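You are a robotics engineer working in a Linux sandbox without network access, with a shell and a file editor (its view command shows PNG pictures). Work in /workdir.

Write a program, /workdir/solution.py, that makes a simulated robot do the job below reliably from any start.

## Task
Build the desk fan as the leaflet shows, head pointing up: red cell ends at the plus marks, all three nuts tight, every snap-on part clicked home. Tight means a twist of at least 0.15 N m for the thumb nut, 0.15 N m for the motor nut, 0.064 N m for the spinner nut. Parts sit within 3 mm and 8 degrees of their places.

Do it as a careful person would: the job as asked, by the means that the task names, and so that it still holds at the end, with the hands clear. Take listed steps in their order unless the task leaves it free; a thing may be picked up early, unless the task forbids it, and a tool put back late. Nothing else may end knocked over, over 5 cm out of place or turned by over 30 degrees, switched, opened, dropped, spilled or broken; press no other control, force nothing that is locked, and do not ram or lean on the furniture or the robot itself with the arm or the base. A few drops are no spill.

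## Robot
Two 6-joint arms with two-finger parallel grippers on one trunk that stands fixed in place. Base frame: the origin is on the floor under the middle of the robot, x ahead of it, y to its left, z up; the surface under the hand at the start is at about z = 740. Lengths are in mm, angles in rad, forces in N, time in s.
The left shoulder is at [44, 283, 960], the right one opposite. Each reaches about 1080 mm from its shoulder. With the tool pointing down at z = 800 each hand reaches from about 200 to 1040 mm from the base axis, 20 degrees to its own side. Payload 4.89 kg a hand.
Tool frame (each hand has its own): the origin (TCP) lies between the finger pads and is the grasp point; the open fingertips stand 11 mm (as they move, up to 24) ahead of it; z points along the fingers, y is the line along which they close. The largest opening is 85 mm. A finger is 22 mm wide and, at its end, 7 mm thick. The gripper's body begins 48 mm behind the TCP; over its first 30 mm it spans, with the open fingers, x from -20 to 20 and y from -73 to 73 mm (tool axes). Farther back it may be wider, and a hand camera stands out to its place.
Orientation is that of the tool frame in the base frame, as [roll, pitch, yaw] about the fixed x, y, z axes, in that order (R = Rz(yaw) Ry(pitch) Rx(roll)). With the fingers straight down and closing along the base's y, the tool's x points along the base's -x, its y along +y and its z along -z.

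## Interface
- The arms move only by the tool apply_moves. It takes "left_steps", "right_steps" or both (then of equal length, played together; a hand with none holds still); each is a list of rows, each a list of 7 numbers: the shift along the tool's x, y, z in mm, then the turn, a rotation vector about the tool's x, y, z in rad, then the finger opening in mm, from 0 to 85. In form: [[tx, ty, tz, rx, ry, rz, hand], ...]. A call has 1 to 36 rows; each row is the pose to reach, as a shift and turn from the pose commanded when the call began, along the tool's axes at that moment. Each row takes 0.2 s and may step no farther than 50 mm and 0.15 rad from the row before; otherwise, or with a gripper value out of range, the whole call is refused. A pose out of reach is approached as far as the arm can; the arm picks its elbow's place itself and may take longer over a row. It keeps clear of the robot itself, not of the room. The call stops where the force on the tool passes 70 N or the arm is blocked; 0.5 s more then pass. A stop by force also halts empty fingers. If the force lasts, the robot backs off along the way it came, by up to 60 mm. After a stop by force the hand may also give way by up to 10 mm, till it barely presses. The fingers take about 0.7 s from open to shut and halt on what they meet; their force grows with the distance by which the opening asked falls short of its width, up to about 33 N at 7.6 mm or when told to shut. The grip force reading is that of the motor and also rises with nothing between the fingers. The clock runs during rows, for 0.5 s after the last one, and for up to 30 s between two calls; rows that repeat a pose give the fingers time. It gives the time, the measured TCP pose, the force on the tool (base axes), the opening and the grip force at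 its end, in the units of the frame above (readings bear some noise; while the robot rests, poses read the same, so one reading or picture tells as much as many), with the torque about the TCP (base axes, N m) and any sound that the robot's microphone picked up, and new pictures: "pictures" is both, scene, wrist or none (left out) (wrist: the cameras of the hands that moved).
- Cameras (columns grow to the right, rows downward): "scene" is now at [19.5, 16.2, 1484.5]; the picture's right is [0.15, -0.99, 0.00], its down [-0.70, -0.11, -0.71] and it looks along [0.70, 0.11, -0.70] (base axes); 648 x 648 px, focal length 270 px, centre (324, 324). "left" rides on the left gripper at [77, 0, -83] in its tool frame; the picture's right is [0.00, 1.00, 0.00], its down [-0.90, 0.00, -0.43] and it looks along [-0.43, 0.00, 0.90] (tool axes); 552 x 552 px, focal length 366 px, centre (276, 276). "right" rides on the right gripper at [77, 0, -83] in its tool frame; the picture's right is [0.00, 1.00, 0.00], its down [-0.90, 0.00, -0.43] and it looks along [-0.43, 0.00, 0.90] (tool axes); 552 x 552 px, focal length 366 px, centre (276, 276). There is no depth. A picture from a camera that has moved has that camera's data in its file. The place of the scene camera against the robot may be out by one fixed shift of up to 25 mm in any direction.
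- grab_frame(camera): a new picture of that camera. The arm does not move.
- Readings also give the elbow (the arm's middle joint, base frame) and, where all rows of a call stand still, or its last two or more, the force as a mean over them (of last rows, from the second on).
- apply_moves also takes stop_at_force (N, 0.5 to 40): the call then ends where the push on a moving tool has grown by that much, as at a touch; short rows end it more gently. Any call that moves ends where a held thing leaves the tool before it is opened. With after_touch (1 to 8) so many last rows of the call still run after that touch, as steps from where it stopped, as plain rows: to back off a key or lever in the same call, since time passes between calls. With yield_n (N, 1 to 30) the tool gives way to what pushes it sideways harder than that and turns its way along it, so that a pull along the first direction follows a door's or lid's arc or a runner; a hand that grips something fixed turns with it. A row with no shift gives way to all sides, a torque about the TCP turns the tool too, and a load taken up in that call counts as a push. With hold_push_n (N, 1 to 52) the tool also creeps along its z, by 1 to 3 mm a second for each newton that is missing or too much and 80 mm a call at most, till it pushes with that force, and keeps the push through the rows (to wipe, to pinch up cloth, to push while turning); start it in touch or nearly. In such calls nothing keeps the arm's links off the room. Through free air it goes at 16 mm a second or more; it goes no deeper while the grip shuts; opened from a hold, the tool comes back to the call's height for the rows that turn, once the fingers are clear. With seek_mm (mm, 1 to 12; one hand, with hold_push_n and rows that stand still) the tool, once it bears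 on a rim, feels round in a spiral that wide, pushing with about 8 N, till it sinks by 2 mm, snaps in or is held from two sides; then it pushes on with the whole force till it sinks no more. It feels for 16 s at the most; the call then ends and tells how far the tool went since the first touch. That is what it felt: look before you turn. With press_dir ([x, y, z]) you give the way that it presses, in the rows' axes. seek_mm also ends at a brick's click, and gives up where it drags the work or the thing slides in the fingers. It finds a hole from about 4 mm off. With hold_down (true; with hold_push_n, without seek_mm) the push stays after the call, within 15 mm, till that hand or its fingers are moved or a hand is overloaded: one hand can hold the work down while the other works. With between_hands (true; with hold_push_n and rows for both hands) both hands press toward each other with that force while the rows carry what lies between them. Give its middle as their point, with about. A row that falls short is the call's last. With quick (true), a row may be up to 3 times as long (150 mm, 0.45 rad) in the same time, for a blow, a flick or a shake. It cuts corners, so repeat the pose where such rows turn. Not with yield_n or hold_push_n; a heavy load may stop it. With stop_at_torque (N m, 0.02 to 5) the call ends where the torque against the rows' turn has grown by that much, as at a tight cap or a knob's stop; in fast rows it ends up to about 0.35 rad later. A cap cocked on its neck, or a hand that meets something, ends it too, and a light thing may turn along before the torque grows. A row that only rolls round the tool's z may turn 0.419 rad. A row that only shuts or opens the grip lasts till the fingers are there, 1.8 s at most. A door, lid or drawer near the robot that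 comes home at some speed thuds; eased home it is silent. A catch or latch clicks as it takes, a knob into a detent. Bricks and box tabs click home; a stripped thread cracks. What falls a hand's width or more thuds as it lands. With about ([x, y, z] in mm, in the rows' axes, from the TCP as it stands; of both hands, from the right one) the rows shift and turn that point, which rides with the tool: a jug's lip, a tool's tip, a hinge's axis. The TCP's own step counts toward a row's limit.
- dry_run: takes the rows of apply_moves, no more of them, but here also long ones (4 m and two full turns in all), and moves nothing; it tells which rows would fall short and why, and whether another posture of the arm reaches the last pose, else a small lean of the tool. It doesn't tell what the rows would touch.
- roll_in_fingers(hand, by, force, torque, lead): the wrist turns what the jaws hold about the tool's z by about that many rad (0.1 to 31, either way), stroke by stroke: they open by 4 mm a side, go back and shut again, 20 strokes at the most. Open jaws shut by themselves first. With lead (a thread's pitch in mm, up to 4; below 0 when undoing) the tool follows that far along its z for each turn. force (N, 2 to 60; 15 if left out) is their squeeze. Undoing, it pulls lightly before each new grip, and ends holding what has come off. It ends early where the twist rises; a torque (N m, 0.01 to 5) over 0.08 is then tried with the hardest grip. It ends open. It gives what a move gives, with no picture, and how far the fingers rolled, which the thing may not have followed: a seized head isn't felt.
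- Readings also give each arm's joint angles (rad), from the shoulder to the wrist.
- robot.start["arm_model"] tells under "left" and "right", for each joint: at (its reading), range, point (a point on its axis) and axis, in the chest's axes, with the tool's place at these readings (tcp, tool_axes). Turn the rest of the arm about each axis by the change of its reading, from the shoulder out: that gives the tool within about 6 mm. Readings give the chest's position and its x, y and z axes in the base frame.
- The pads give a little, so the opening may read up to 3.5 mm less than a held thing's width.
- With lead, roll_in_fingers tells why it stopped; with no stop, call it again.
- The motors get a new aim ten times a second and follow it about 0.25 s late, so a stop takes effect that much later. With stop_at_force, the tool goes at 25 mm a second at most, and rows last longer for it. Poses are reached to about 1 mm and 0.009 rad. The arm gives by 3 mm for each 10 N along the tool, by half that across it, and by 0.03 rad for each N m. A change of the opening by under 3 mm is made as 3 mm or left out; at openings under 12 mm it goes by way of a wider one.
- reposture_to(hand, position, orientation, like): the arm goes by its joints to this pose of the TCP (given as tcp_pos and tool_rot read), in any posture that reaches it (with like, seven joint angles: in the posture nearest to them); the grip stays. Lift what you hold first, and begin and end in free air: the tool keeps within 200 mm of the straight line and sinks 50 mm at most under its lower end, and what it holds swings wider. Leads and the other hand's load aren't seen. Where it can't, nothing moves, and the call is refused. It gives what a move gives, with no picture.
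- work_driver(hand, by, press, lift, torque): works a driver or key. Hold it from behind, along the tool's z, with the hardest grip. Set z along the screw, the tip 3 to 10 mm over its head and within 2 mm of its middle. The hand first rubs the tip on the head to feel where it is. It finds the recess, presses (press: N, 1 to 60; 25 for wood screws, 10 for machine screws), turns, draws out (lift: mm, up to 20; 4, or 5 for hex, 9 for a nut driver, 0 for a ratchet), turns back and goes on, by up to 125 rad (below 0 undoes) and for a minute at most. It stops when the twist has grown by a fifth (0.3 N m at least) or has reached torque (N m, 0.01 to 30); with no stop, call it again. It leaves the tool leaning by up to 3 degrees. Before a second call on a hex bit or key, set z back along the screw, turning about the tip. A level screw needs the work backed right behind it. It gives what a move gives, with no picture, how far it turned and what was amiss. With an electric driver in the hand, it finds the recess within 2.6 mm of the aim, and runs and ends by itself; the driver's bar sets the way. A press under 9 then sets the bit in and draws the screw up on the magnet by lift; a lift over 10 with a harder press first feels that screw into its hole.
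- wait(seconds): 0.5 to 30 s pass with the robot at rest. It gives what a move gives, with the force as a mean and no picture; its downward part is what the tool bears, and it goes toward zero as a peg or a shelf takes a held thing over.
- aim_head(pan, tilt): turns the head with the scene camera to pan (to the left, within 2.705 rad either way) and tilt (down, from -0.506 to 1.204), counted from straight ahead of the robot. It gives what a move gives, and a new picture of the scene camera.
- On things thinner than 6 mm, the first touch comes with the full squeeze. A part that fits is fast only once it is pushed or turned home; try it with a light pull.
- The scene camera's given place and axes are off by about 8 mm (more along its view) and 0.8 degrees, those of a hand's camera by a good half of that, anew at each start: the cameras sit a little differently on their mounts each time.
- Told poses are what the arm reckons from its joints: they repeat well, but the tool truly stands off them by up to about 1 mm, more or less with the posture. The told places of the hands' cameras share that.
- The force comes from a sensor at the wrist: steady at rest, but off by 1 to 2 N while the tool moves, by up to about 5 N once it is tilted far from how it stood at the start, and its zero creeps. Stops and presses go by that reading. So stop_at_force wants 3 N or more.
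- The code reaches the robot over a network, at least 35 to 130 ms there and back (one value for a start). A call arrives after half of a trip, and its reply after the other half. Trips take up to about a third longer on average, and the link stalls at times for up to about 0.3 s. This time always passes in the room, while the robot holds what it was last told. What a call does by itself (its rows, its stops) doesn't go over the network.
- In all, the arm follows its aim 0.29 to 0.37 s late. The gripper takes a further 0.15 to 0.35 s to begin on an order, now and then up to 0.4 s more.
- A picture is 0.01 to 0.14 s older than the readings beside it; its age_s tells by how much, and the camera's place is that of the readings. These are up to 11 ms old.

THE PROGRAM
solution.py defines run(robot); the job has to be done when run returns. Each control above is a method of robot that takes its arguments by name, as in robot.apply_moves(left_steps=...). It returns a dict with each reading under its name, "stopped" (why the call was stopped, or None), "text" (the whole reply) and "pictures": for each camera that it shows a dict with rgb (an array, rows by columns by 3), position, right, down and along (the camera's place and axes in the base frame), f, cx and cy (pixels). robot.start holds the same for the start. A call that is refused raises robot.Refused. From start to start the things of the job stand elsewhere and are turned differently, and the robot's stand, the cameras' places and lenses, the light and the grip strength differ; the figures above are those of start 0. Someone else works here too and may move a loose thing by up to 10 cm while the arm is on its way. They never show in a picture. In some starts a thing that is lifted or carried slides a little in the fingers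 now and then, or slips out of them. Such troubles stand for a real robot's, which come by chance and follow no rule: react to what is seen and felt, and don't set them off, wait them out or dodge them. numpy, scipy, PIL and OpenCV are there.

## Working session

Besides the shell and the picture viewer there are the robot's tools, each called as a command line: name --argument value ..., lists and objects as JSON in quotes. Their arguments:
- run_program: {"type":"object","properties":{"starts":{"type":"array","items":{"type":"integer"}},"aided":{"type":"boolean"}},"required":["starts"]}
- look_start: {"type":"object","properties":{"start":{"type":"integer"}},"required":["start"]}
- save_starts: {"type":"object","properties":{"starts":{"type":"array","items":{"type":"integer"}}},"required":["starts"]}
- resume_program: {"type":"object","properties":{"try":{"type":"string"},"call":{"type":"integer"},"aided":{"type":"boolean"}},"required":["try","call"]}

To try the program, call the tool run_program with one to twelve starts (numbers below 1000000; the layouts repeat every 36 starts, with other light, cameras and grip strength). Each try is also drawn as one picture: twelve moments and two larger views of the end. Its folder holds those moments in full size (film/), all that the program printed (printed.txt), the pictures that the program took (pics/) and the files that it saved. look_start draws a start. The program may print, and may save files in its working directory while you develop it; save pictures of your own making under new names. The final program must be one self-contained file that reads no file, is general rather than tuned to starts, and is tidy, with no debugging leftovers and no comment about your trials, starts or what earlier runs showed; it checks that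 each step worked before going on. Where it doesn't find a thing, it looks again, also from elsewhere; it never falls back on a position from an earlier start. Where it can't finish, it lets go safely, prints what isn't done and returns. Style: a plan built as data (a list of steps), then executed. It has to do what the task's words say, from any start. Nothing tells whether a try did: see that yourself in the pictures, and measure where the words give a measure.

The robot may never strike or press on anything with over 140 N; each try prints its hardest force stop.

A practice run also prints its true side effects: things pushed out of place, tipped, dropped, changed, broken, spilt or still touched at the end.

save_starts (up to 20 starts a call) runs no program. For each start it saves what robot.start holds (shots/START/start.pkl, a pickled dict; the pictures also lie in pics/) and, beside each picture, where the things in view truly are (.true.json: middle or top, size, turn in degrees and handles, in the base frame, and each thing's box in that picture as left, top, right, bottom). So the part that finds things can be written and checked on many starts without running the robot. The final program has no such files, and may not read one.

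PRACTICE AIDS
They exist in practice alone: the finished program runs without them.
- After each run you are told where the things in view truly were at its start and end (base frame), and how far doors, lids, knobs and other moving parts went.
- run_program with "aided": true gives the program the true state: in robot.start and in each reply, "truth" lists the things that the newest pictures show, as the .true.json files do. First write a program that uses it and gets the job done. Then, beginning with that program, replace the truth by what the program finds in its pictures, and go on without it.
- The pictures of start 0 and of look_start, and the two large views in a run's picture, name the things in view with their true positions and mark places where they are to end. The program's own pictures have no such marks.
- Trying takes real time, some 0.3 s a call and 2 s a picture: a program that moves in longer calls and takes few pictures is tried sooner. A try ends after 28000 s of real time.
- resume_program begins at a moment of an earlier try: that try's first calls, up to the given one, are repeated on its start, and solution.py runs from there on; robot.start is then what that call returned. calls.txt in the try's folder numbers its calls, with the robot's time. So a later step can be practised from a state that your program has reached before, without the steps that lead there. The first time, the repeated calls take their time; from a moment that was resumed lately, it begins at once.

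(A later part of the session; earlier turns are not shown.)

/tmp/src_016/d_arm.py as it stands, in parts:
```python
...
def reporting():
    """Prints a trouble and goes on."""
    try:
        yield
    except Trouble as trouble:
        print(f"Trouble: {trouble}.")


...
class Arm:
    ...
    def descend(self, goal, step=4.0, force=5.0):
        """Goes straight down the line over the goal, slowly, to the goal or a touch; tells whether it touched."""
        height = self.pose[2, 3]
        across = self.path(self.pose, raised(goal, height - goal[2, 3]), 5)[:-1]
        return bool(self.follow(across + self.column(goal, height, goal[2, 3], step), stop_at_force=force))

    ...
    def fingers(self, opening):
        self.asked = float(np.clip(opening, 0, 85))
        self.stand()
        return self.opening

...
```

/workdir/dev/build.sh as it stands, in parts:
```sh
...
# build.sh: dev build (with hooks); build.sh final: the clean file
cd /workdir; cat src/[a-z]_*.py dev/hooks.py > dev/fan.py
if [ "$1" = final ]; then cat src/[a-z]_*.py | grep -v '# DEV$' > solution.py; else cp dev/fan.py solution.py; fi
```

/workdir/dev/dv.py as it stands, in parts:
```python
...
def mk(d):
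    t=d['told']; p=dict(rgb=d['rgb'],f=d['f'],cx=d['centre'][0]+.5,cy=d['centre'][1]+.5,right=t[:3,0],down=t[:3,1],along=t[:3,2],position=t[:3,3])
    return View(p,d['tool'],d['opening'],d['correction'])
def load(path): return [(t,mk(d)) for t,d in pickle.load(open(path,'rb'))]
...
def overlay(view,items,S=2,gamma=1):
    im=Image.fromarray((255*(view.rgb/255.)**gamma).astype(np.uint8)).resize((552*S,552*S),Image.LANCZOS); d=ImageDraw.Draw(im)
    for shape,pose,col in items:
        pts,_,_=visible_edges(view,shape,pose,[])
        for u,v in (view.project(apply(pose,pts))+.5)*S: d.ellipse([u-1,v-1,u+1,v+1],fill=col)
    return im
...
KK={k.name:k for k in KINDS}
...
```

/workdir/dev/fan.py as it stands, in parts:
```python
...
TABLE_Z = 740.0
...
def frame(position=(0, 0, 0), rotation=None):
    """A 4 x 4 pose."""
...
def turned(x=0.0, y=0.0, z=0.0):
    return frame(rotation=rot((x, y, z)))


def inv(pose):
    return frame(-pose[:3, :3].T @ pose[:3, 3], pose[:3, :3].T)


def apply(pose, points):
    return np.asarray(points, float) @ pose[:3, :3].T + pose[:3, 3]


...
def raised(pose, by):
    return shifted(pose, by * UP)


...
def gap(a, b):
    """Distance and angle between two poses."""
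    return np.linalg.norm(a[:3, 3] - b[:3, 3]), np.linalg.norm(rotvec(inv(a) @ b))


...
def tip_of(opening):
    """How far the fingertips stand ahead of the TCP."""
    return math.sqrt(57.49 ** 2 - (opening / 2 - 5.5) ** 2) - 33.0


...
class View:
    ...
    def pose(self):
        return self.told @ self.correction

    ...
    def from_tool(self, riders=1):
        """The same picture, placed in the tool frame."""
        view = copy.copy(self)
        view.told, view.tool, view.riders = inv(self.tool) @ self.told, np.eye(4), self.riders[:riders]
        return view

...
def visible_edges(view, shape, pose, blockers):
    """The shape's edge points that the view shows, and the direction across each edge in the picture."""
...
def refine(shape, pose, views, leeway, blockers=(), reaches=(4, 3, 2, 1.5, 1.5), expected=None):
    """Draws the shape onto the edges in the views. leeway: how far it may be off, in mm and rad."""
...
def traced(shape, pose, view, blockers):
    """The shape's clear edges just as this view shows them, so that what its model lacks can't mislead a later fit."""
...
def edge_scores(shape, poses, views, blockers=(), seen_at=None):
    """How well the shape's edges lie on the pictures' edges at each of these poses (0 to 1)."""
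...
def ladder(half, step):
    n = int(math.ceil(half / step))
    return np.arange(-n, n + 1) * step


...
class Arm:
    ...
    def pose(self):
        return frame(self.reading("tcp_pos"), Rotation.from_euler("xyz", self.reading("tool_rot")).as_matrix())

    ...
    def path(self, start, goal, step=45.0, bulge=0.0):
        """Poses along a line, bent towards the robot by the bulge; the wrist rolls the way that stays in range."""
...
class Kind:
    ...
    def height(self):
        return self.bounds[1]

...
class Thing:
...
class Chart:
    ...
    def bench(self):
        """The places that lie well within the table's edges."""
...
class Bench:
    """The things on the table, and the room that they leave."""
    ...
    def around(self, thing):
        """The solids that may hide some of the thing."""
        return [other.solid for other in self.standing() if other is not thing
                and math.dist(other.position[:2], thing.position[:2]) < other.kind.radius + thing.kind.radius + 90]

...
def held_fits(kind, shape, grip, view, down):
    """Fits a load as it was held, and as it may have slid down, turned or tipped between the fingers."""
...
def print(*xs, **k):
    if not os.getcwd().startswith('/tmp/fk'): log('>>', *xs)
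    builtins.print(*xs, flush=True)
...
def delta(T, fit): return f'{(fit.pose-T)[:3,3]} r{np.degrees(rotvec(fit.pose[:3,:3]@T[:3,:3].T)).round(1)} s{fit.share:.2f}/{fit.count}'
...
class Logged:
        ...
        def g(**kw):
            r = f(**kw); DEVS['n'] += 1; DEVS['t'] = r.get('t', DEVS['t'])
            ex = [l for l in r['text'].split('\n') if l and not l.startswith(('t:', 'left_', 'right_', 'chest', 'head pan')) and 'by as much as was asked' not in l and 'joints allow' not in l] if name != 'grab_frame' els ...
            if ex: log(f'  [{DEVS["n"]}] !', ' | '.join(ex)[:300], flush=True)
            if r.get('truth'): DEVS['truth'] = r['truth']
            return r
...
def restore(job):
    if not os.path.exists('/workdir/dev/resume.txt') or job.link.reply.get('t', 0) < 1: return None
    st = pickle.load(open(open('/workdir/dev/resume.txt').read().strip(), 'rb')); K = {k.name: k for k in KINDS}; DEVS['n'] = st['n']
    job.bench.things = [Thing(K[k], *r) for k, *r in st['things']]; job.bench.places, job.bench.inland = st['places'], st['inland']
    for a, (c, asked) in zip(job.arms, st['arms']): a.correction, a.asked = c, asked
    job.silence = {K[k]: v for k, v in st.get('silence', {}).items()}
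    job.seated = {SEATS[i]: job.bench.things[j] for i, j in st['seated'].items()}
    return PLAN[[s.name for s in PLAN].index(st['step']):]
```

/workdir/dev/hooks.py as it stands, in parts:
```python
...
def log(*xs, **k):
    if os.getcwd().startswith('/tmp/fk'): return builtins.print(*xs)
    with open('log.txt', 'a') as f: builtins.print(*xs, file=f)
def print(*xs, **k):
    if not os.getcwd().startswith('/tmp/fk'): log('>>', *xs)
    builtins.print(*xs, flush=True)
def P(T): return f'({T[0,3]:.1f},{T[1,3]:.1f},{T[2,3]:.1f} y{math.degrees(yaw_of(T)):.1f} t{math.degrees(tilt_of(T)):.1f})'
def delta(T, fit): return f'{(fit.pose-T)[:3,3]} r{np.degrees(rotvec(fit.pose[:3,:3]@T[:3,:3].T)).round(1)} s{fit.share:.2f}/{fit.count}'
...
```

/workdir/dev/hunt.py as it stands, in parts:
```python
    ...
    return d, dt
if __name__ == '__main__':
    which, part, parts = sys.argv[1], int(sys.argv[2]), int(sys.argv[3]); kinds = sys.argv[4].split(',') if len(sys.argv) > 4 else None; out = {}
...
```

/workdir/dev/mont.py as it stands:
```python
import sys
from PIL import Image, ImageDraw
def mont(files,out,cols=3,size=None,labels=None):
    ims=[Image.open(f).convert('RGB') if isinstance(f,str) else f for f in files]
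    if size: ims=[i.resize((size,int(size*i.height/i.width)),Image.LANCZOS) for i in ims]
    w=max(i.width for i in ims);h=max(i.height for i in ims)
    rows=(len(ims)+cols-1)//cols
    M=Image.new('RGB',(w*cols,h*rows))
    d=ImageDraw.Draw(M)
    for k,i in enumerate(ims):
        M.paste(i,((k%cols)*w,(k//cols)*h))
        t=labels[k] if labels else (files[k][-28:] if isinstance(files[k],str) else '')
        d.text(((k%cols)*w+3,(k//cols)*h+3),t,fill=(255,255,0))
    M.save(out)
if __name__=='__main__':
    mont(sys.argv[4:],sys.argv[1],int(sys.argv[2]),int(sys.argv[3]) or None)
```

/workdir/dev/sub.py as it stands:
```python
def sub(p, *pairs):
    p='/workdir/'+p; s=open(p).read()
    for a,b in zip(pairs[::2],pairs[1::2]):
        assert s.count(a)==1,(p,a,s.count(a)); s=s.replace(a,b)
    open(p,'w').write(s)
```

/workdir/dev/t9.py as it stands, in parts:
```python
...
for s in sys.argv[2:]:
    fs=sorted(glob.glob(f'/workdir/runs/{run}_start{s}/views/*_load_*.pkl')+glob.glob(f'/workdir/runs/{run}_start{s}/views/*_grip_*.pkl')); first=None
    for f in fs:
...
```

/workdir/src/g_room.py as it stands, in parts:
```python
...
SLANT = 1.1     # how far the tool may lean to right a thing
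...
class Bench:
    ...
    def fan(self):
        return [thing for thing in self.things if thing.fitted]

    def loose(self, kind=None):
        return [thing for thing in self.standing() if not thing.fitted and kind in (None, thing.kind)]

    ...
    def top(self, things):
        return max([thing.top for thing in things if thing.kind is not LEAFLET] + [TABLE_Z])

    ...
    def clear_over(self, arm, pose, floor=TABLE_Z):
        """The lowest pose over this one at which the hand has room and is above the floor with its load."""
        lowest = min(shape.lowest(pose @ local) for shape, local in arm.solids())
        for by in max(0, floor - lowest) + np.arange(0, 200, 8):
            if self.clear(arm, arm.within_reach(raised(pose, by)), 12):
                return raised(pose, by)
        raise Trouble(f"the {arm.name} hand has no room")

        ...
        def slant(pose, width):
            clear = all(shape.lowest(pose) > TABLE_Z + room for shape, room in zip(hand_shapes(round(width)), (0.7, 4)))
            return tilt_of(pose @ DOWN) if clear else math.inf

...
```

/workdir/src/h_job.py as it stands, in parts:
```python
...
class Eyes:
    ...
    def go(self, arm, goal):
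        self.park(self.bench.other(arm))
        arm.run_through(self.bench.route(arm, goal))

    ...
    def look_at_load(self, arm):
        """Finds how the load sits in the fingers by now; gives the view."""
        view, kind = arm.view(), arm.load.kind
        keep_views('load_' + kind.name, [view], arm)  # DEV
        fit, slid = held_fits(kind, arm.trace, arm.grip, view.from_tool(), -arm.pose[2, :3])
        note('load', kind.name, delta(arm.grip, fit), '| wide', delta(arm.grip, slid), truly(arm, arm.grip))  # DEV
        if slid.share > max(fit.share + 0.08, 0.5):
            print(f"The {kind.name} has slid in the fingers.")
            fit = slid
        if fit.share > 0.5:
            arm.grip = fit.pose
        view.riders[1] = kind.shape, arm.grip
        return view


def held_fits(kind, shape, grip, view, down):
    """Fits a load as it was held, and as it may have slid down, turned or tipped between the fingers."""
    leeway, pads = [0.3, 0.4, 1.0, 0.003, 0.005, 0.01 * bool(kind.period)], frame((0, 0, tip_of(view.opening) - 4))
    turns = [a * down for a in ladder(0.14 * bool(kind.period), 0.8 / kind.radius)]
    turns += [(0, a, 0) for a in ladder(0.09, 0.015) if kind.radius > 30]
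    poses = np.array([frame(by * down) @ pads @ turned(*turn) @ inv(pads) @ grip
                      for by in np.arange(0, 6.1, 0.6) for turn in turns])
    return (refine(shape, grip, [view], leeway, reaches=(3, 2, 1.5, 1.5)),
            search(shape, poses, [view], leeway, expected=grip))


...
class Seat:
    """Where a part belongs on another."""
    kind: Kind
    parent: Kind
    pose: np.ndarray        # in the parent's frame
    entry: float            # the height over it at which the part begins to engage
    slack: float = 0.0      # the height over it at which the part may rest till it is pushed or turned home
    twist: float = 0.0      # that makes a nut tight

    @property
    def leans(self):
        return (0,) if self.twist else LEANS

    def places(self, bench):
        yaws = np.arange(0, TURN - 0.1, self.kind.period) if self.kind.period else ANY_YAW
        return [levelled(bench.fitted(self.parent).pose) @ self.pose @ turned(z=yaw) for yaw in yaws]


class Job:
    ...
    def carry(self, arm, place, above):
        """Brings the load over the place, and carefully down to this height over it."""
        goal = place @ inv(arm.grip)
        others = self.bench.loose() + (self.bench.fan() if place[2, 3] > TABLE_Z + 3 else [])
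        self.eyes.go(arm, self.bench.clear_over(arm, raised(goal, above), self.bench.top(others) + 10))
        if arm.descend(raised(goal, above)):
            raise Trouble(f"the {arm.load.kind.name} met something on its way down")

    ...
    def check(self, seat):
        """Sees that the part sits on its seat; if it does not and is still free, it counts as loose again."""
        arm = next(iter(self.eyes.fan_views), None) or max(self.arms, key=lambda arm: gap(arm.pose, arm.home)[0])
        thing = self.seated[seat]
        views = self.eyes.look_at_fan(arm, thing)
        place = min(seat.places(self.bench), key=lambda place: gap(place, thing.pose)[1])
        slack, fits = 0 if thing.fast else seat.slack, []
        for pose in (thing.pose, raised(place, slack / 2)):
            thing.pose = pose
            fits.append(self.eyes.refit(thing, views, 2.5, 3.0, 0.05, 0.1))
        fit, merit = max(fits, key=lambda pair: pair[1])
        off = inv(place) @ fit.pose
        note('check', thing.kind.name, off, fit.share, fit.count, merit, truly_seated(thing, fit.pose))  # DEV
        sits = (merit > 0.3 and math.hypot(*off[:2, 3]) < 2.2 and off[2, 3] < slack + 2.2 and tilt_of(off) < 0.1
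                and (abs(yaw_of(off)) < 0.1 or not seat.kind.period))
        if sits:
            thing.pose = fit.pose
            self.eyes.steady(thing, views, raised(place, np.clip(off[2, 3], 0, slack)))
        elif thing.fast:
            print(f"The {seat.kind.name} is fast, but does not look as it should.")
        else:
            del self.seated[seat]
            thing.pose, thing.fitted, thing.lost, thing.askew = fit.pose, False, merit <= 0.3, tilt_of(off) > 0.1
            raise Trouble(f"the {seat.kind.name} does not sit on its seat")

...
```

```bash
cd /workdir/dev; cat > hf.py <<'E'
import sys,os,re; sys.path.insert(0,'/workdir/dev')
from dv import *
import fan
def pairs(runs):
    for run in runs:
        for d in sorted(glob.glob(f'/workdir/runs/{run}_start*')):
            s=int(d.split('start')[1]); g=None
            for f in sorted(glob.glob(d+'/views/*.pkl')):
                b=os.path.basename(f); n=int(b[:4])
                if b[5:].startswith('grip_'): g=(n,b[10:-4])
                elif b[5:].startswith('load_') and g and g[1]==b[10:-4]: yield run,s,g[0],n,g[1].replace('_',' '); g=None
def one(f):
    L=pickle.load(open(f,'rb')); d=L[0][1]; d['rgb']=cv2.imdecode(d['jpg'],-1); v=mk(d)
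    return v,[Thing(KK[k],*r) for k,*r in L[-1][1]],L[-1][2],L[-1][3]
def case(run,s,g,n,name):
    kind=KK[name]; D=f'/workdir/runs/{run}_start{s}/views/'; nm=name.replace(' ','_')
    v,T,truth,(pose,grip)=one(D+f'{g:04d}_grip_{nm}.pkl'); view=v.from_tool()
    me=min((t for t in T if t.kind is kind),key=lambda t:gap(t.pose,pose@grip)[0]); b=Bench([],[t for t in T if t is not me and not t.lost])
    blockers=[(sh,inv(pose)@p) for sh,p in b.around(me)]
    fit,trace=refine(kind.shape,grip,[view],[0.6,0.3,0.4,0.005,0.005,0.02*bool(kind.period)],blockers,(3,2,1.5,1.5)),kind.shape
    if fit.share>0.4 and fit.count>0.7*len(visible_edges(view,kind.shape,fit.pose,())[0]): grip,trace=fit.pose,traced(kind.shape,fit.pose,view,blockers)
    v2,T2,truth2,(pose2,grip2)=one(D+f'{n:04d}_load_{nm}.pkl')
    return kind,trace,grip,v2.from_tool(),-pose2[2,:3],v2
if __name__=='__main__':
    for c in pairs(sys.argv[1:]):
        kind,trace,grip,view,down,_=case(*c)
        fit,slid=held_fits(kind,trace,grip,view,down)
        if fit.share<0.55 or slid.share>fit.share+0.04: print(c,delta(grip,fit),'| wide',delta(grip,slid),flush=True)
E
time python3 hf.py 017 015 2>&1 | cut -c1-200 | sed 's/  */ /g'
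```

```text
('017', 36, 95, 99, 'cell') [-0. -0.16 0.29] r[-0. -0. 0.2] s0.59/47 | wide [-0.23 -0.15 0.26] r[-0. 1.1 0.3] s0.65/47
('017', 36, 143, 147, 'speed board') [0.07 0.12 0.68] r[ 0. -0.1 -0.6] s0.72/38 | wide [0.3 0.09 0.57] r[ 0. 0.1 -0.1] s0.89/38
('017', 36, 384, 388, 'pivot cap') [-0.17 0.27 -0.09] r[ 0. 0.1 -0. ] s0.41/46 | wide [0.13 0.32 0.87] r[-0. -0. 0.2] s0.64/46
('017', 37, 626, 630, 'spinner nut') [-0.04 -0.08 0.41] r[ 0. 0.1 -0. ] s0.78/44 | wide [-0.27 -0.09 0.83] r[ 0. 0.1 -0. ] s0.84/44
('017', 37, 856, 860, 'push pin') [-0.07 0.02 0.13] r[0. 0. 0.] s0.88/20 | wide [-0.41 0.05 0.64] r[0. 0. 0.] s0.93/20
('017', 38, 267, 271, 'thumb nut') [-0.26 0.05 0.15] r[0. 0.2 0. ] s0.48/74 | wide [-0.4 0.02 0.4 ] r[0. 0.2 0. ] s0.48/75
('017', 39, 120, 124, 'cell') [ 0.02 -0.55 0.48] r[-0. -0.2 -0. ] s0.88/57 | wide [ 0.05 -0.59 0.38] r[ 0. 0. -0.3] s0.93/57
('017', 48, 128, 132, 'cell') [ 0.22 0.18 -0.96] r[ 0. -0.2 0.1] s0.73/56 | wide [-0.21 0.17 -0.71] r[0. 0.7 0.1] s0.92/56
('017', 48, 429, 433, 'motor guard') [ 0.42 -0.57 -0.03] r[ 0. -0.1 0.2] s0.82/115 | wide [ 0.47 -0.58 -0.05] r[ 0. 0. -0.] s0.90/115
('017', 49, 95, 99, 'cell') [-0.05 0.01 0.59] r[-0. -0.1 0.6] s0.68/56 | wide [-0.58 -0.56 1.7 ] r[-0. -2.9 0.1] s0.92/56
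('017', 49, 451, 455, 'motor guard') [-0.13 -0.34 0.05] r[-0. -0. 0.2] s0.72/116 | wide [-0.11 -0.35 0.04] r[-0. 0. -0.1] s0.85/116
('017', 49, 539, 543, 'pivot cap') [ 0. 0.34 -0.35] r[-0. 0.1 0.5] s0.64/44 | wide [ 0.08 0.23 -0.42] r[ 0.8 -0.1 3.4] s0.71/44
('017', 50, 95, 99, 'cell') [0.1 0.06 0.48] r[ 0. -0.3 -0. ] s0.65/53 | wide [-0.97 -0.04 2.38] r[-0. -4.1 -0.2] s0.88/53
('017', 50, 143, 147, 'speed board') [-0.08 0.21 0.28] r[-0. -0. 0.2] s0.38/30 | wide [-0.22 0.37 -1.14] r[-0. -0.1 8.5] s0.82/24
('017', 50, 356, 360, 'motor guard') [ 0.03 0.1 -0.07] r[-0.1 0. 0. ] s0.27/98 | wide [-0.24 0.13 3.54] r[-0.1 0.2 4.9] s0.46/95
('017', 50, 394, 398, 'pivot cap') [ 0.08 0.12 -0.25] r[-0. -0.1 0.1] s0.28/45 | wide [0.17 0.03 1.68] r[-0. -0.1 0.1] s0.79/45
('017', 51, 245, 250, 'yoke') [-0.24 0.99 0.09] r[ 0. -0. 0.] s0.79/57 | wide [-0.08 1.02 -0.19] r[0. 0.1 0.1] s0.86/57
('017', 52, 103, 107, 'cell') [-0.06 0.27 0.18] r[ 0. -0. -0.] s0.74/40 | wide [0.42 0.1 2.01] r[0. 2.6 0.1] s0.79/43
('017', 52, 127, 131, 'cell') [-0.04 0.16 -0.05] r[ 0. -0. 0.2] s0.48/61 | wide [ 0.9 0.32 -0.82] r[0. 5.3 0.1] s0.58/62
('017', 52, 376, 380, 'motor guard') [ 0.15 -0.35 -0.25] r[ 0. -0. 0.3] s0.85/126 | wide [ 0.07 -0.35 -0.25] r[-0. -0.1 0.1] s0.90/126
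('015', 1, 95, 99, 'cell') [-0.29 0.11 0.28] r[ 0. -0. -0.] s0.86/56 | wide [-0.64 0.13 0.99] r[ 0. -1.8 -0. ] s0.92/56
('015', 11, 120, 124, 'cell') [-0.23 0.44 -0.3 ] r[ 0. 0.1 -0.4] s0.71/58 | wide [-0.83 0.43 0.88] r[ 0. -2.4 0. ] s0.82/58
('015', 11, 204, 208, 'deck') [ 0.02 -0.91 -0.11] r[ 0.1 -0.2 -0. ] s0.45/148 | wide [ 0.29 -1.28 -0.03] r[ 0. -0. -0.3] s0.78/147
('015', 11, 268, 273, 'yoke') [ 0.5 -0.39 0.22] r[-0. -0. 0.2] s0.75/81 | wide [ 0.57 -0.4 0.21] r[ 0.1 -0. 0.1] s0.80/81
('015', 17, 230, 234, 'speed knob') [ 0.03 -0.68 0.56] r[-0. -0. 0.] s0.94/65 | wide [ 0.32 -0.79 0.12] r[ 4.8 -0.1 5.8] s0.99/68
('015', 17, 277, 281, 'spinner nut') [-0.35 -0.37 -0.16] r[-0. 0.2 0. ] s0.83/42 | wide [-0.41 -0.32 -0.02] r[-0. 0.1 0. ] s0.88/43
('015', 18, 146, 150, 'cell') [ 0.24 0.24 -0.26] r[ 0. -0.1 -0.6] s0.75/59 | wide [ 0.64 -0.01 -0.96] r[-0. 2.4 0.1] s0.79/59
('015', 19, 151, 155, 'speed board') [-0.06 0.28 -0.17] r[-0. -0. -0.] s0.63/25 | wide [ 0.02 0.17 -0.11] r[0.7 0. 3.7] s0.68/25
('015', 5, 119, 123, 'cell') [-0.13 -0.27 -0.21] r[-0. 0.1 0.4] s0.62/51 | wide [-0.1 -0.31 -0.3 ] r[0. 0.1 0.6] s0.73/50
('015', 7, 120, 125, 'cell') [-0.06 -0.49 0.29] r[-0. 0. 0.3] s0.78/57 | wide [-0.3 -0.54 0.99] r[-0. -1.9 0.1] s0.94/57
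real	0m28.315s
user	0m27.153s
sys	0m1.409s
```

```bash
cd /workdir/dev; cat > /tmp/g1.py <<'E'
import sys; sys.path.insert(0,'/workdir/dev')
from hf import *
kind,trace,grip,view,down,v2=case('017',50,356,360,'motor guard')
leeway, pads = [0.3, 0.4, 1.0, 0.003, 0.005, 0.01], frame((0, 0, tip_of(view.opening) - 4))
A=ladder(.14,.0175); B=np.arange(0,6.1,.6)
poses=np.array([frame(by*down)@pads@turned(*(a*down))@inv(pads)@grip for by in B for a in A])
S=edge_scores(trace,poses,[view],(),grip).reshape(len(B),len(A)); print((S*100).round().astype(int))
for by in (0,1,1.7,2.5,3.5):
  for a in (3,4,5):
    p=frame(by*down)@pads@turned(*(math.radians(a)*down))@inv(pads)@grip
    print(by,a,delta(grip,refine(trace,p,[view],leeway,reaches=(3,2,1.5,1.5))))
fit,slid=held_fits(kind,trace,grip,view,down)
row([overlay(view,[(trace,grip,'red')]),overlay(view,[(trace,slid.pose,'red')])],'a.png')
E
python3 /tmp/g1.py
```

```text
[[34 35 34 35 34 33 34 34 32 32 33 34 33 35 33 33 35]
 [37 38 37 37 38 36 37 37 36 36 38 38 38 38 36 36 38]
 [39 40 39 41 40 39 40 40 40 40 40 39 41 39 38 39 40]
 [40 40 39 40 40 40 40 40 40 40 40 40 41 41 40 41 42]
 [40 38 39 40 39 39 39 40 40 40 41 42 43 42 42 42 42]
 [39 39 39 40 39 38 39 39 40 41 40 41 43 44 43 44 42]
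 [38 38 40 42 40 39 38 39 40 41 39 42 42 44 44 45 41]
 [36 36 37 40 38 37 37 37 38 38 37 38 40 40 43 42 40]
 [33 34 34 35 35 34 34 36 36 36 36 36 38 38 38 39 38]
 [32 33 34 33 34 34 34 35 37 37 37 37 36 37 38 37 37]
 [32 31 33 33 35 33 34 35 36 37 37 36 35 35 37 37 36]]
0 3 [-0.07 -0.09 -0.13] r[ 0. -0.  3.] s0.36/96
0 4 [-0.04 -0.04 -0.16] r[-0.   0.1  4. ] s0.30/95
0 5 [-0.04 -0.02 -0.14] r[-0.1  0.1  5. ] s0.33/94
1 3 [-0.17 -0.86  1.75] r[0.1 0.  3. ] s0.81/96
1 4 [-0.18 -0.86  1.78] r[0.1 0.  4. ] s0.85/95
1 5 [-0.14 -0.86  1.76] r[0.1 0.1 5. ] s0.88/95
1.7 3 [-0.17 -0.86  1.77] r[0.1 0.  3. ] s0.82/96
1.7 4 [-0.17 -0.86  1.78] r[0.1 0.  4. ] s0.85/95
1.7 5 [-0.14 -0.86  1.76] r[0.1 0.1 5. ] s0.88/95
2.5 3 [-0.18 -0.85  1.78] r[0.1 0.  3. ] s0.82/96
2.5 4 [-0.18 -0.86  1.78] r[0.1 0.  4. ] s0.86/95
2.5 5 [-0.15 -0.86  1.77] r[0.1 0.1 5. ] s0.85/95
3.5 3 [-0.23  0.02  3.67] r[-0.1  0.1  3. ] s0.40/98
3.5 4 [-0.19  0.02  3.6 ] r[-0.1  0.1  4. ] s0.37/97
3.5 5 [-0.21 -0.01  3.61] r[-0.   0.1  5. ] s0.36/95
```

```bash
cd /workdir; grep -n "check pivot\|is fast" runs/017_start36/log.txt | cut -c1-200; grep -B3 -A1 "is fast" runs/017_start36/log.txt | cut -c1-220; grep -B3 -A1 "is fast" runs/016_start10/log.txt | cut -c1-220; sed -n '/^def best_turn/,/^def /p;/^def merit_of/,/^def /p' src/f_find.py; grep -n "\] \* \|) \* (\|\* bool\|rests \*" src/*.py
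```

```text
172:  [398] check pivot cap (0.1,0.2,1.2 y-0.3 t0.7) 0.85 169 0.85 TRUE[0.2 0.1 0.5] z866 t0
184:  [422] check pivot cap (-0.0,0.3,1.0 y0.2 t0.4) 0.82 158 0.82 TRUE[ 0.4 -0.7  0.8] z866 t0
187:  [422] check pivot cap (0.2,0.5,1.3 y0.1 t0.0) 0.87 170 0.87 TRUE[0.2 0.1 0.5] z866 t0
189:  [422] check pivot cap (-0.0,0.3,1.0 y0.2 t0.4) 0.82 158 0.82 TRUE[ 0.4 -0.7  0.8] z866 t0
206:  [452] check pivot cap (0.2,0.1,-0.6 y0.0 t1.2) 0.90 150 0.90 TRUE[-0.2 -1.  -0. ] z864 t0
208:  [452] check pivot cap (-0.2,0.1,0.2 y-0.2 t0.2) 0.78 165 0.78 TRUE[ 0.5 -0.3 -0.8] z864 t0
376:  [833] check pivot cap (2.2,-0.7,-1.4 y0.2 t3.6) 0.86 132 0.86 TRUE[-0.7 -1.5  1.5] z864 t0
377:>> The pivot cap is fast, but does not look as it should.
378:  [833] check pivot cap (0.8,0.1,-0.4 y-0.5 t3.1) 0.87 126 0.87 TRUE[-0.6 -0.3  0.5] z864 t0
  [833] steady hub plug [ 0.13 -0.02  0.43] r[0. 0. 0.] s0.75/469
== pivot caps still home @833 t=1898 cpu=137 mem=276 09:04
  [833] check pivot cap (2.2,-0.7,-1.4 y0.2 t3.6) 0.86 132 0.86 TRUE[-0.7 -1.5  1.5] z864 t0
>> The pivot cap is fast, but does not look as it should.
  [833] check pivot cap (0.8,0.1,-0.4 y-0.5 t3.1) 0.87 126 0.87 TRUE[-0.6 -0.3  0.5] z864 t0
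  [1155] check pivot cap (0.2,0.7,0.4 y0.4 t2.2) 0.77 124 0.77 TRUE[-0.1 -0.6 -0.2] z864 t0
  [1155] steady pivot cap [-0.65  0.67  0.21] r[-0.  -0.   0.9] s0.76/122
  [1155] check pivot cap (-1.0,-2.4,-0.7 y0.9 t2.5) 0.90 145 0.90 TRUE[-1.3  0.4  1. ] z864 t0
>> The pivot cap is fast, but does not look as it should.
>> The fan is built.
def merit_of(kind, fit, views, blockers):
    match = colour_match(kind, fit.pose, views, blockers) if tilt_of(fit.pose) < 0.6 else 0.8
    return fit.share * min(1, fit.count / 25) * (0.25 + 0.75 * match)


def best_turn(kind, fit, views, blockers):
def best_turn(kind, fit, views, blockers):
    """Tries the thing at all its turns, going by the edges that tell them apart."""
    pixel = min(np.linalg.norm(view.eye - fit.pose[:3, 3]) / view.f for view in views)
    yaws, near = kind.turns(1.2 * pixel), ladder(0.7, 0.7)
    poses = pose_grid(fit.pose, near, near, turns=about_z(yaws))
    scores = edge_scores(kind.shape.telling, poses, views, blockers, fit.pose).reshape(len(yaws), -1).max(1)
    peaks = np.flatnonzero(scores == ndimage.maximum_filter1d(scores, 9, mode="wrap"))
    starts = [*yaws[peaks[np.argsort(-scores[peaks])[:3]]], 0, kind.period / 2]
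    fits = [refine(kind.shape, fit.pose @ turned(z=yaw), views, kind.leeway(5, 0.5, 0.003), blockers, (3, 2, 1.5, 1.5))
            for yaw in starts]
    return max(fits, key=lambda f: merit_of(kind, f, views, blockers)
               * (0.5 + share_at(kind.shape.telling, f.pose, views, blockers)))


def belly_down(pose):
src/a_geom.py:92:    return np.array([a[1] * b[2] - a[2] * b[1], a[2] * b[0] - a[0] * b[2], a[0] * b[1] - a[1] * b[0]])
src/a_geom.py:136:        z = z0 + (np.arange(n) + 1.0) / (n + 1) * (z1 - z0)
src/c_fit.py:126:    return points[keep], tangents[keep], along[keep][:, ::-1] * [-1, 1] / length[keep, None]
src/c_fit.py:132:    across = pixels[:, None] + steps[:, None] * normals[:, None]
src/c_fit.py:135:        at = (across + side * normals[:, None, ::-1] * [1, -1]).astype(np.float32)
src/c_fit.py:161:        pull = self.view.f / q[:, 2:] * np.c_[self.normals, -(self.normals * q[:, :2]).sum(1) / q[:, 2]]
src/c_fit.py:170:    return Match(view, points, normals, pixels + offset[:, None] * normals, weights)
src/c_fit.py:207:    seen[:, :2] += offset[:, None] * normals * seen[:, 2:] / view.f
src/c_fit.py:215:    along = t[..., :2] - q[..., :2] / q[..., 2:] * t[..., 2:]
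src/c_fit.py:216:    direction = np.rint(np.arctan2(along[..., 0], -along[..., 1]) * (8 / math.pi)).astype(int) % 8
src/c_fit.py:259:        apart = np.abs((poses - start)[:, :3] * [size, size, size, 1]).max((1, 2))
src/c_fit.py:292:        poses = [pose] * len(views)
src/d_arm.py:196:        return self.send([[0] * 6] * rows, **options)
src/d_arm.py:200:        return dict(hold_push_n=force, press_dir=list(map(float, unit(-self.pose[2, :3] * [1, 1, 2]))))
src/d_arm.py:208:        twist = min(radius / kind.radius, 0.06) * bool(kind.period)
src/d_arm.py:210:                 for a in np.arange(12) * TURN / 11] + [[0] * 6] * 3
src/f_find.py:25:                shares = (self.warp(v, v.colours[colour] * (v.worth > 0.1), level) for v in self.views)
src/f_find.py:30:                layer = sum(self.warp(v, v.colours[colour] * v.worth, level) for v in self.views) / self.worths[level]
src/f_find.py:107:    return fit.share * min(1, fit.count / 25) * (0.25 + 0.75 * match)
src/f_find.py:131:    slopes, near = [fit.pose[:3, 1] * a for a in ladder(0.24, 0.04)], ladder(3, 1)
src/f_hunt.py:62:                novel[mask] = share[mask] * (1 - 0.85 * share[mask].mean())
src/f_hunt.py:87:        return likelihood * edges / np.maximum(count, 1.5) * (0.25 + body + beacon)
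src/f_hunt.py:102:        odds = (away <= max(span, away.min())) * (1 + 8 * np.exp(-(away / 25) ** 2))
src/f_hunt.py:104:        spots += DICE.normal(0, [5 + 0.2 * self.size] * 2 + [0.2 * self.size], spots.shape) + 0.45 * self.size * UP
src/f_hunt.py:121:            traits = np.c_[traits, 0.4 * (guesses[:, :3, None, 0] * guesses[:, None, :3, 0]).reshape(-1, 9)]
src/f_hunt.py:139:        merit = math.sqrt(fit.share * self.scores(guess[None], 0.5)[0]) * (fit.count / 300) ** 0.2
src/g_room.py:52:        inland = ndimage.distance_transform_edt(np.pad(chart.bench, 1))[1:-1:4, 1:-1:4] * chart.STEP
src/g_room.py:205:                    for rest, cost in rests * (first < SLANT):
src/g_room.py:220:            ahead = rot(lean * line) @ unit(line[2] * line - UP)
src/g_room.py:265:                ways += [(first, then)] * bool(then)
src/h_job.py:108:                self.bench.things += [thing] * (thing.merit > 0.36)
src/h_job.py:157:        leeway = [0.7, 0.7, 0.4, 0, 0, 0.015 * bool(thing.kind.period)]
src/h_job.py:236:        leeway = [0.6, 0.3, 0.4, 0.005, 0.005, 0.02 * bool(kind.period)]
src/h_job.py:259:    leeway, pads = [0.3, 0.4, 1.0, 0.003, 0.005, 0.01 * bool(kind.period)], frame((0, 0, tip_of(view.opening) - 4))
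src/h_job.py:260:    turns = [a * down for a in ladder(0.14 * bool(kind.period), 0.8 / kind.radius)]
src/h_job.py:319:        near = shifted(goal, (12 + 40 * abs(goal[2, 1])) * unit(UP - goal[2, 1] * goal[:3, 1]))
src/h_job.py:324:        off = (inv(arm.pose) @ goal)[:3, 3] * [1, 0, 1]
src/h_job.py:530:            arm.send([[0, 0, 0, 0, 0, step]] * 4, hold_push_n=16)
```

```bash
cd /workdir; cp -r src /tmp/src_017; cat > /tmp/ed1.py <<'E'
import sys; sys.path.insert(0,'/workdir/dev')
from sub import sub
sub('src/h_job.py',
"""                self.bench.things += [thing] * (thing.merit > 0.36)
""","""                if thing.merit > 0.36:
                    self.bench.things.append(thing)
""",
"""held_fits(kind, arm.trace, arm.grip, view.from_tool(), -arm.pose[2, :3])""",
"""held_fits(kind, arm.trace, arm.grip, view.from_tool(), -arm.pose[2, :3], arm.play)""",
"""def held_fits(kind, shape, grip, view, down):""","""def held_fits(kind, shape, grip, view, down, play):""",
"""    turns = [a * down for a in ladder(0.14 * bool(kind.period), 0.8 / kind.radius)]
    turns += [(0, a, 0) for a in ladder(0.09, 0.015) if kind.radius > 30]
    poses = np.array([frame(by * down) @ pads @ turned(*turn) @ inv(pads) @ grip
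                      for by in np.arange(0, 6.1, 0.6) for turn in turns])
""","""    turns = [a * down for a in ladder(0.2 * bool(kind.period), 0.8 / kind.radius)]
    turns += [(0, a, 0) for a in ladder(0.09, 0.015) if kind.radius > 30]
    twisted = np.array([pads @ turned(*turn) @ inv(pads) @ grip for turn in turns])
    poses = np.vstack([frame(by * down + (0, aside, 0)) @ twisted
                       for by, aside in product(np.arange(0, max(play, 3), 0.6), (0, -0.8, 0.8))])
""",
'''        """Brings the load over the place, and carefully down to this height over it."""
        goal = place @ inv(arm.grip)
        others = self.bench.loose() + (self.bench.fan() if place[2, 3] > TABLE_Z + 3 else [])
        self.eyes.go(arm, self.bench.clear_over(arm, raised(goal, above), self.bench.top(others) + 10))
        if arm.descend(raised(goal, above)):
''','''        """Brings the load over the place, with room to slide in the fingers, and carefully down to this height."""
        others = self.bench.loose() + (self.bench.fan() if place[2, 3] > TABLE_Z + 3 else [])
        over, floor = raised(place, above), self.bench.top(others) + max(10, arm.play)
        self.eyes.go(arm, self.bench.clear_over(arm, over @ inv(arm.grip), floor))
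        self.eyes.look_at_load(arm)
        if arm.descend(over @ inv(arm.grip)):
''',
"""math.hypot(*off[:2, 3]) < 2.2 and""","""math.hypot(*off[:2, 3]) < 2.2 + thing.fast and""")
sub('src/d_arm.py',
'''    @property
    def twist(self):''','''    @property
    def play(self):
        """How far the load could slide before it leaves the fingers."""
        points, tip = apply(self.grip, self.load.kind.shape.cloud), tip_of(self.width)
        return tip - points[(np.abs(points[:, :2]) < (11, self.width / 2 + 1)).all(1), 2].min(initial=tip)

    @property
    def twist(self):''',
'''    except Trouble as trouble:
        print(f"Trouble''','''    except Exception as trouble:
        print(f"Trouble''')
sub('src/g_room.py',
"""                    for rest, cost in rests * (first < SLANT):
                        then = slant(raised(rest @ hold, TABLE_Z), grip.width)
""","""                    for rest, cost in rests if first < SLANT else ():
                        then = slant(raised(rest @ hold, TABLE_Z), grip.width)
""",
"""                ways += [(first, then)] * bool(then)
""","""                if then:
                    ways.append((first, then))
""")
sub('src/i_plan.py',"except Trouble as trouble:","except Exception as trouble:")
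sub('dev/hooks.py',"""def print(*xs, **k):
""","""def print(*xs, **k):
    import sys, traceback
    if sys.exc_info()[1] is not None and not isinstance(sys.exc_info()[1], Trouble): log('>> BUG', traceback.format_exc()); builtins.print('BUG', traceback.format_exc()[-600:])
""")
E
python3 /tmp/ed1.py; dev/build.sh; sed -i 's/fit,slid=held_fits(kind,trace,grip,view,down)/pts=apply(grip,kind.shape.cloud); w=view.opening; play=tip_of(w)-pts[(np.abs(pts[:,:2])<(11,w\/2+1)).all(1),2].min(initial=tip_of(w)); fit,slid=held_fits(kind,trace,grip,view,down,play)/' dev/hf.py; cd dev; time python3 hf.py 017 015 016 2>&1 | cut -c1-200 | sed 's/  */ /g'
```

```text
('017', 36, 95, 99, 'cell') [-0. -0.16 0.29] r[-0. -0. 0.2] s0.59/47 | wide [-0.23 -0.15 0.26] r[-0. 1.1 0.3] s0.65/47
('017', 36, 143, 147, 'speed board') [0.07 0.12 0.68] r[ 0. -0.1 -0.6] s0.72/38 | wide [0.3 0.09 0.57] r[ 0. 0.1 -0.1] s0.89/38
('017', 36, 384, 388, 'pivot cap') [-0.17 0.27 -0.09] r[ 0. 0.1 -0. ] s0.41/46 | wide [0.13 0.32 0.87] r[-0. -0. 0.2] s0.64/46
('017', 37, 832, 836, 'push pin') [ 0.04 -0.49 0.18] r[-0. -0. 0.] s0.86/19 | wide [ 0.04 -0.46 0.2 ] r[-0. -0. -0.] s0.92/19
('017', 37, 856, 860, 'push pin') [-0.07 0.02 0.13] r[0. 0. 0.] s0.88/20 | wide [-0.39 -0. 0.61] r[0. 0. 0.] s0.92/20
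('017', 38, 119, 124, 'cell') [-0.44 -0.2 -0.25] r[-0. 0.1 0.3] s0.75/67 | wide [ 0.23 0.63 -1.33] r[-0. 1.3 -0.3] s0.80/66
('017', 38, 243, 247, 'yoke') [-0.08 -0.23 0.33] r[-0. -0.1 0. ] s0.74/55 | wide [ 0.02 -0.26 0.47] r[ 0. -0. 0.1] s0.79/56
('017', 38, 267, 271, 'thumb nut') [-0.26 0.05 0.15] r[0. 0.2 0. ] s0.48/74 | wide [-0.4 0.02 0.4 ] r[0. 0.2 0. ] s0.48/75
('017', 48, 128, 132, 'cell') [ 0.22 0.18 -0.96] r[ 0. -0.2 0.1] s0.73/56 | wide [-0.21 0.17 -0.71] r[0. 0.7 0.1] s0.92/56
('017', 48, 429, 433, 'motor guard') [ 0.42 -0.57 -0.03] r[ 0. -0.1 0.2] s0.82/115 | wide [ 0.39 -0.59 -0.04] r[ 0. -0.1 -0. ] s0.89/115
('017', 49, 95, 99, 'cell') [-0.05 0.01 0.59] r[-0. -0.1 0.6] s0.68/56 | wide [-0.58 -0.56 1.7 ] r[-0. -2.9 0.1] s0.92/56
('017', 49, 451, 455, 'motor guard') [-0.13 -0.34 0.05] r[-0. -0. 0.2] s0.72/116 | wide [-0.1 -0.37 0.04] r[-0. 0. -0.1] s0.86/116
('017', 49, 539, 543, 'pivot cap') [ 0. 0.34 -0.35] r[-0. 0.1 0.5] s0.64/44 | wide [ 0.08 0.23 -0.42] r[ 0.8 -0.1 3.4] s0.71/44
('017', 50, 95, 99, 'cell') [0.1 0.06 0.48] r[ 0. -0.3 -0. ] s0.65/53 | wide [-0.97 -0.04 2.38] r[-0. -4.1 -0.2] s0.88/53
('017', 50, 143, 147, 'speed board') [-0.08 0.21 0.28] r[-0. -0. 0.2] s0.38/30 | wide [ 0.01 0.88 15.38] r[ 0. 0. -0.4] s0.60/28
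('017', 50, 356, 360, 'motor guard') [ 0.03 0.1 -0.07] r[-0.1 0. 0. ] s0.27/98 | wide [-0.16 -0.87 1.79] r[0.1 0. 4.4] s0.88/95
('017', 50, 394, 398, 'pivot cap') [ 0.08 0.12 -0.25] r[-0. -0.1 0.1] s0.28/45 | wide [0.17 0.03 1.68] r[-0. -0.1 0.1] s0.79/45
('017', 51, 245, 250, 'yoke') [-0.24 0.99 0.09] r[ 0. -0. 0.] s0.79/57 | wide [-0.06 1.05 -0.19] r[0. 0.1 0.1] s0.89/56
('017', 52, 127, 131, 'cell') [-0.04 0.16 -0.05] r[ 0. -0. 0.2] s0.48/61 | wide [0.55 0.61 0.65] r[-0. 5.2 0.7] s0.71/62
('017', 52, 376, 380, 'motor guard') [ 0.15 -0.35 -0.25] r[ 0. -0. 0.3] s0.85/126 | wide [ 0.07 -0.35 -0.25] r[-0. -0.1 0.1] s0.90/126
('015', 1, 95, 99, 'cell') [-0.29 0.11 0.28] r[ 0. -0. -0.] s0.86/56 | wide [-0.64 0.13 0.99] r[ 0. -1.8 -0. ] s0.92/56
('015', 11, 120, 124, 'cell') [-0.23 0.44 -0.3 ] r[ 0. 0.1 -0.4] s0.71/58 | wide [-0.04 0.51 -0.67] r[-0. 0.8 0.2] s0.88/58
('015', 11, 204, 208, 'deck') [ 0.02 -0.91 -0.11] r[ 0.1 -0.2 -0. ] s0.45/148 | wide [ 0.36 -1.34 0.07] r[ 0. 0.5 -0.1] s0.79/146
('015', 11, 268, 273, 'yoke') [ 0.5 -0.39 0.22] r[-0. -0. 0.2] s0.75/81 | wide [ 0.57 -0.4 0.21] r[ 0.1 -0. 0.1] s0.80/81
('015', 17, 230, 234, 'speed knob') [ 0.03 -0.68 0.56] r[-0. -0. 0.] s0.94/65 | wide [ 0.31 -0.72 0.24] r[-2.4 0.1 -2.8] s0.98/66
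('015', 19, 151, 155, 'speed board') [-0.06 0.28 -0.17] r[-0. -0. -0.] s0.63/25 | wide [-0.12 0.8 -0.2 ] r[-0. 0. 0.3] s0.75/24
('015', 4, 119, 123, 'cell') [0.24 0.16 0.33] r[ 0. -0.1 0. ] s0.68/44 | wide [-0.7 0.61 2.02] r[-0. -3.3 0.1] s0.78/43
('015', 7, 120, 125, 'cell') [-0.06 -0.49 0.29] r[-0. 0. 0.3] s0.78/57 | wide [-0.51 -0.56 1.32] r[ 0. -2.5 0.1] s0.84/57
('016', 1, 224, 228, 'cell') [0.01 0.24 0.28] r[ 0. 0. -0.1] s0.82/46 | wide [0.03 0.29 0.25] r[-0. 0. -0.2] s0.89/46
('016', 1, 529, 534, 'pivot cap') [0.3 0.12 0.53] r[ 0. -0.1 -0. ] s0.87/46 | wide [ 0.18 -0.95 0.67] r[ 0. -0.1 -0. ] s0.93/46
('016', 10, 183, 188, 'cell') [ 0.14 0.17 -0.04] r[ 0. -0.1 -0.2] s0.64/65 | wide [-0.85 0.37 2. ] r[-0. -4.5 0.3] s0.97/65
('016', 10, 264, 268, 'speed knob') [-0.23 -0.2 0.42] r[-0. 0.2 0.5] s0.81/80 | wide [-0.35 -0.42 0.57] r[0. 0.3 3.8] s0.93/79
('016', 10, 690, 694, 'motor') [0.52 0.03 1.06] r[ 0. -0.1 -0.1] s0.68/88 | wide [0.6 0.59 1.37] r[-2. 0. -1.2] s0.84/88
('016', 10, 1029, 1033, 'domed guard') [ 0.29 0.16 -0.18] r[-0. -0.1 0.2] s0.17/197 | wide [ 1.68 -0.22 2.12] r[-0. 0.2 -0.4] s0.76/200
('016', 11, 156, 161, 'cell') [ 0.18 -0.1 0.08] r[-0. -0.1 0.3] s0.61/64 | wide [-0.22 -0.51 1.1 ] r[ 0. -2. 0.1] s0.89/64
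('016', 11, 214, 219, 'speed board') [-0.17 0.14 -0.03] r[ 0. 0.1 -0.6] s0.53/33 | wide [ 0.05 -0.83 -0.16] r[-0. 0.1 -1.5] s0.84/34
('016', 11, 512, 516, 'motor guard') [-0.08 -0.06 -0.17] r[-0. 0.1 0.1] s0.01/79 | wide [ 5.54 -1. 13.01] r[-0.1 4.3 0.3] s0.19/77
('016', 11, 732, 736, 'motor') [-0.21 0.06 0.24] r[ 0. -0.1 -0.5] s0.60/63 | wide [-0.28 0.06 0.29] r[-0. -0.1 -5.2] s0.83/61
('016', 11, 1144, 1148, 'push pin') [-0.03 -0.01 0.08] r[-0. -0. -0.] s0.74/18 | wide [-0.09 -0.04 0.22] r[-0. 0. -0.] s0.85/18
('016', 2, 95, 99, 'cell') [ 0.07 -0.05 -0.07] r[-0. -0.2 -0.5] s0.57/55 | wide [-0.6 0.25 1.11] r[ 0. -2.5 0.2] s0.61/55
('016', 2, 119, 124, 'cell') [ 0.35 -0.1 0.88] r[-0. -0.2 -0.2] s0.51/66 | wide [ 0.72 -0.02 0.61] r[-0. -0.3 0.2] s0.80/67
('016', 2, 395, 399, 'speed board') [0.06 0.16 0.18] r[-0. -0. 0.1] s0.38/26 | wide [0.18 0.22 0.34] r[-0. 0.1 1.7] s0.45/26
('016', 4, 219, 224, 'cell') [-0.12 -0.01 -0.47] r[-0. 0. 0.6] s0.59/41 | wide [ 0.15 0.8 -0.09] r[-0. 0.8 0.1] s0.86/38
('016', 4, 559, 563, 'pivot cap') [-0.2 0.3 -0.26] r[ 0. 0.2 -0.1] s0.50/44 | wide [0.1 0.25 1.35] r[-0. -0.1 -1.3] s0.60/44
('016', 5, 365, 369, 'speed knob') [ 0.07 -0.38 -0.76] r[-0. -0.1 0.2] s0.74/59 | wide [ 0.25 -0.29 0.56] r[-4. 0.2 -6.1] s0.79/58
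('016', 5, 488, 492, 'thumb nut') [-0.31 -0.08 0.64] r[ 0. 0. -0.] s0.34/140 | wide [ 1.61 -0.46 0.26] r[-0. -0. -0.] s0.38/143
('016', 5, 512, 516, 'thumb nut') [-0.36 -0.19 0.03] r[-0. 0.4 -0. ] s0.45/100 | wide [-0.36 -0.19 0.03] r[-0. 0.4 -0. ] s0.45/100
('016', 5, 1045, 1049, 'push pin') [-0.11 -0.33 0.27] r[-0. 0. 0.] s0.79/18 | wide [-0.14 -0.46 0.31] r[0. 0. 0.] s0.84/18
('016', 5, 1175, 1179, 'push pin') [-0.01 -0.46 -0.28] r[-0. -0. -0.] s0.88/18 | wide [-0.15 -0.53 -0.02] r[ 0. 0. -0.] s0.93/17
('016', 5, 1331, 1335, 'push pin') [-0.31 -0.53 -0.13] r[-0. 0.1 0. ] s0.75/28 | wide [-0.33 -0.66 -0.13] r[0. 0.1 0. ] s0.80/28
('016', 7, 704, 708, 'motor guard') [0.07 0.43 0.25] r[-0. -0. -0.3] s0.84/113 | wide [0.07 0.44 0.25] r[-0. -0. -0.] s0.90/113
('016', 8, 203, 207, 'cell') [ 0.11 -0.71 -0.1 ] r[-0. -0. 0.1] s0.71/54 | wide [-0.18 -0.82 0.41] r[-0. -0.8 -0.1] s0.79/54
real	0m51.144s
user	0m49.421s
sys	0m2.368s
```

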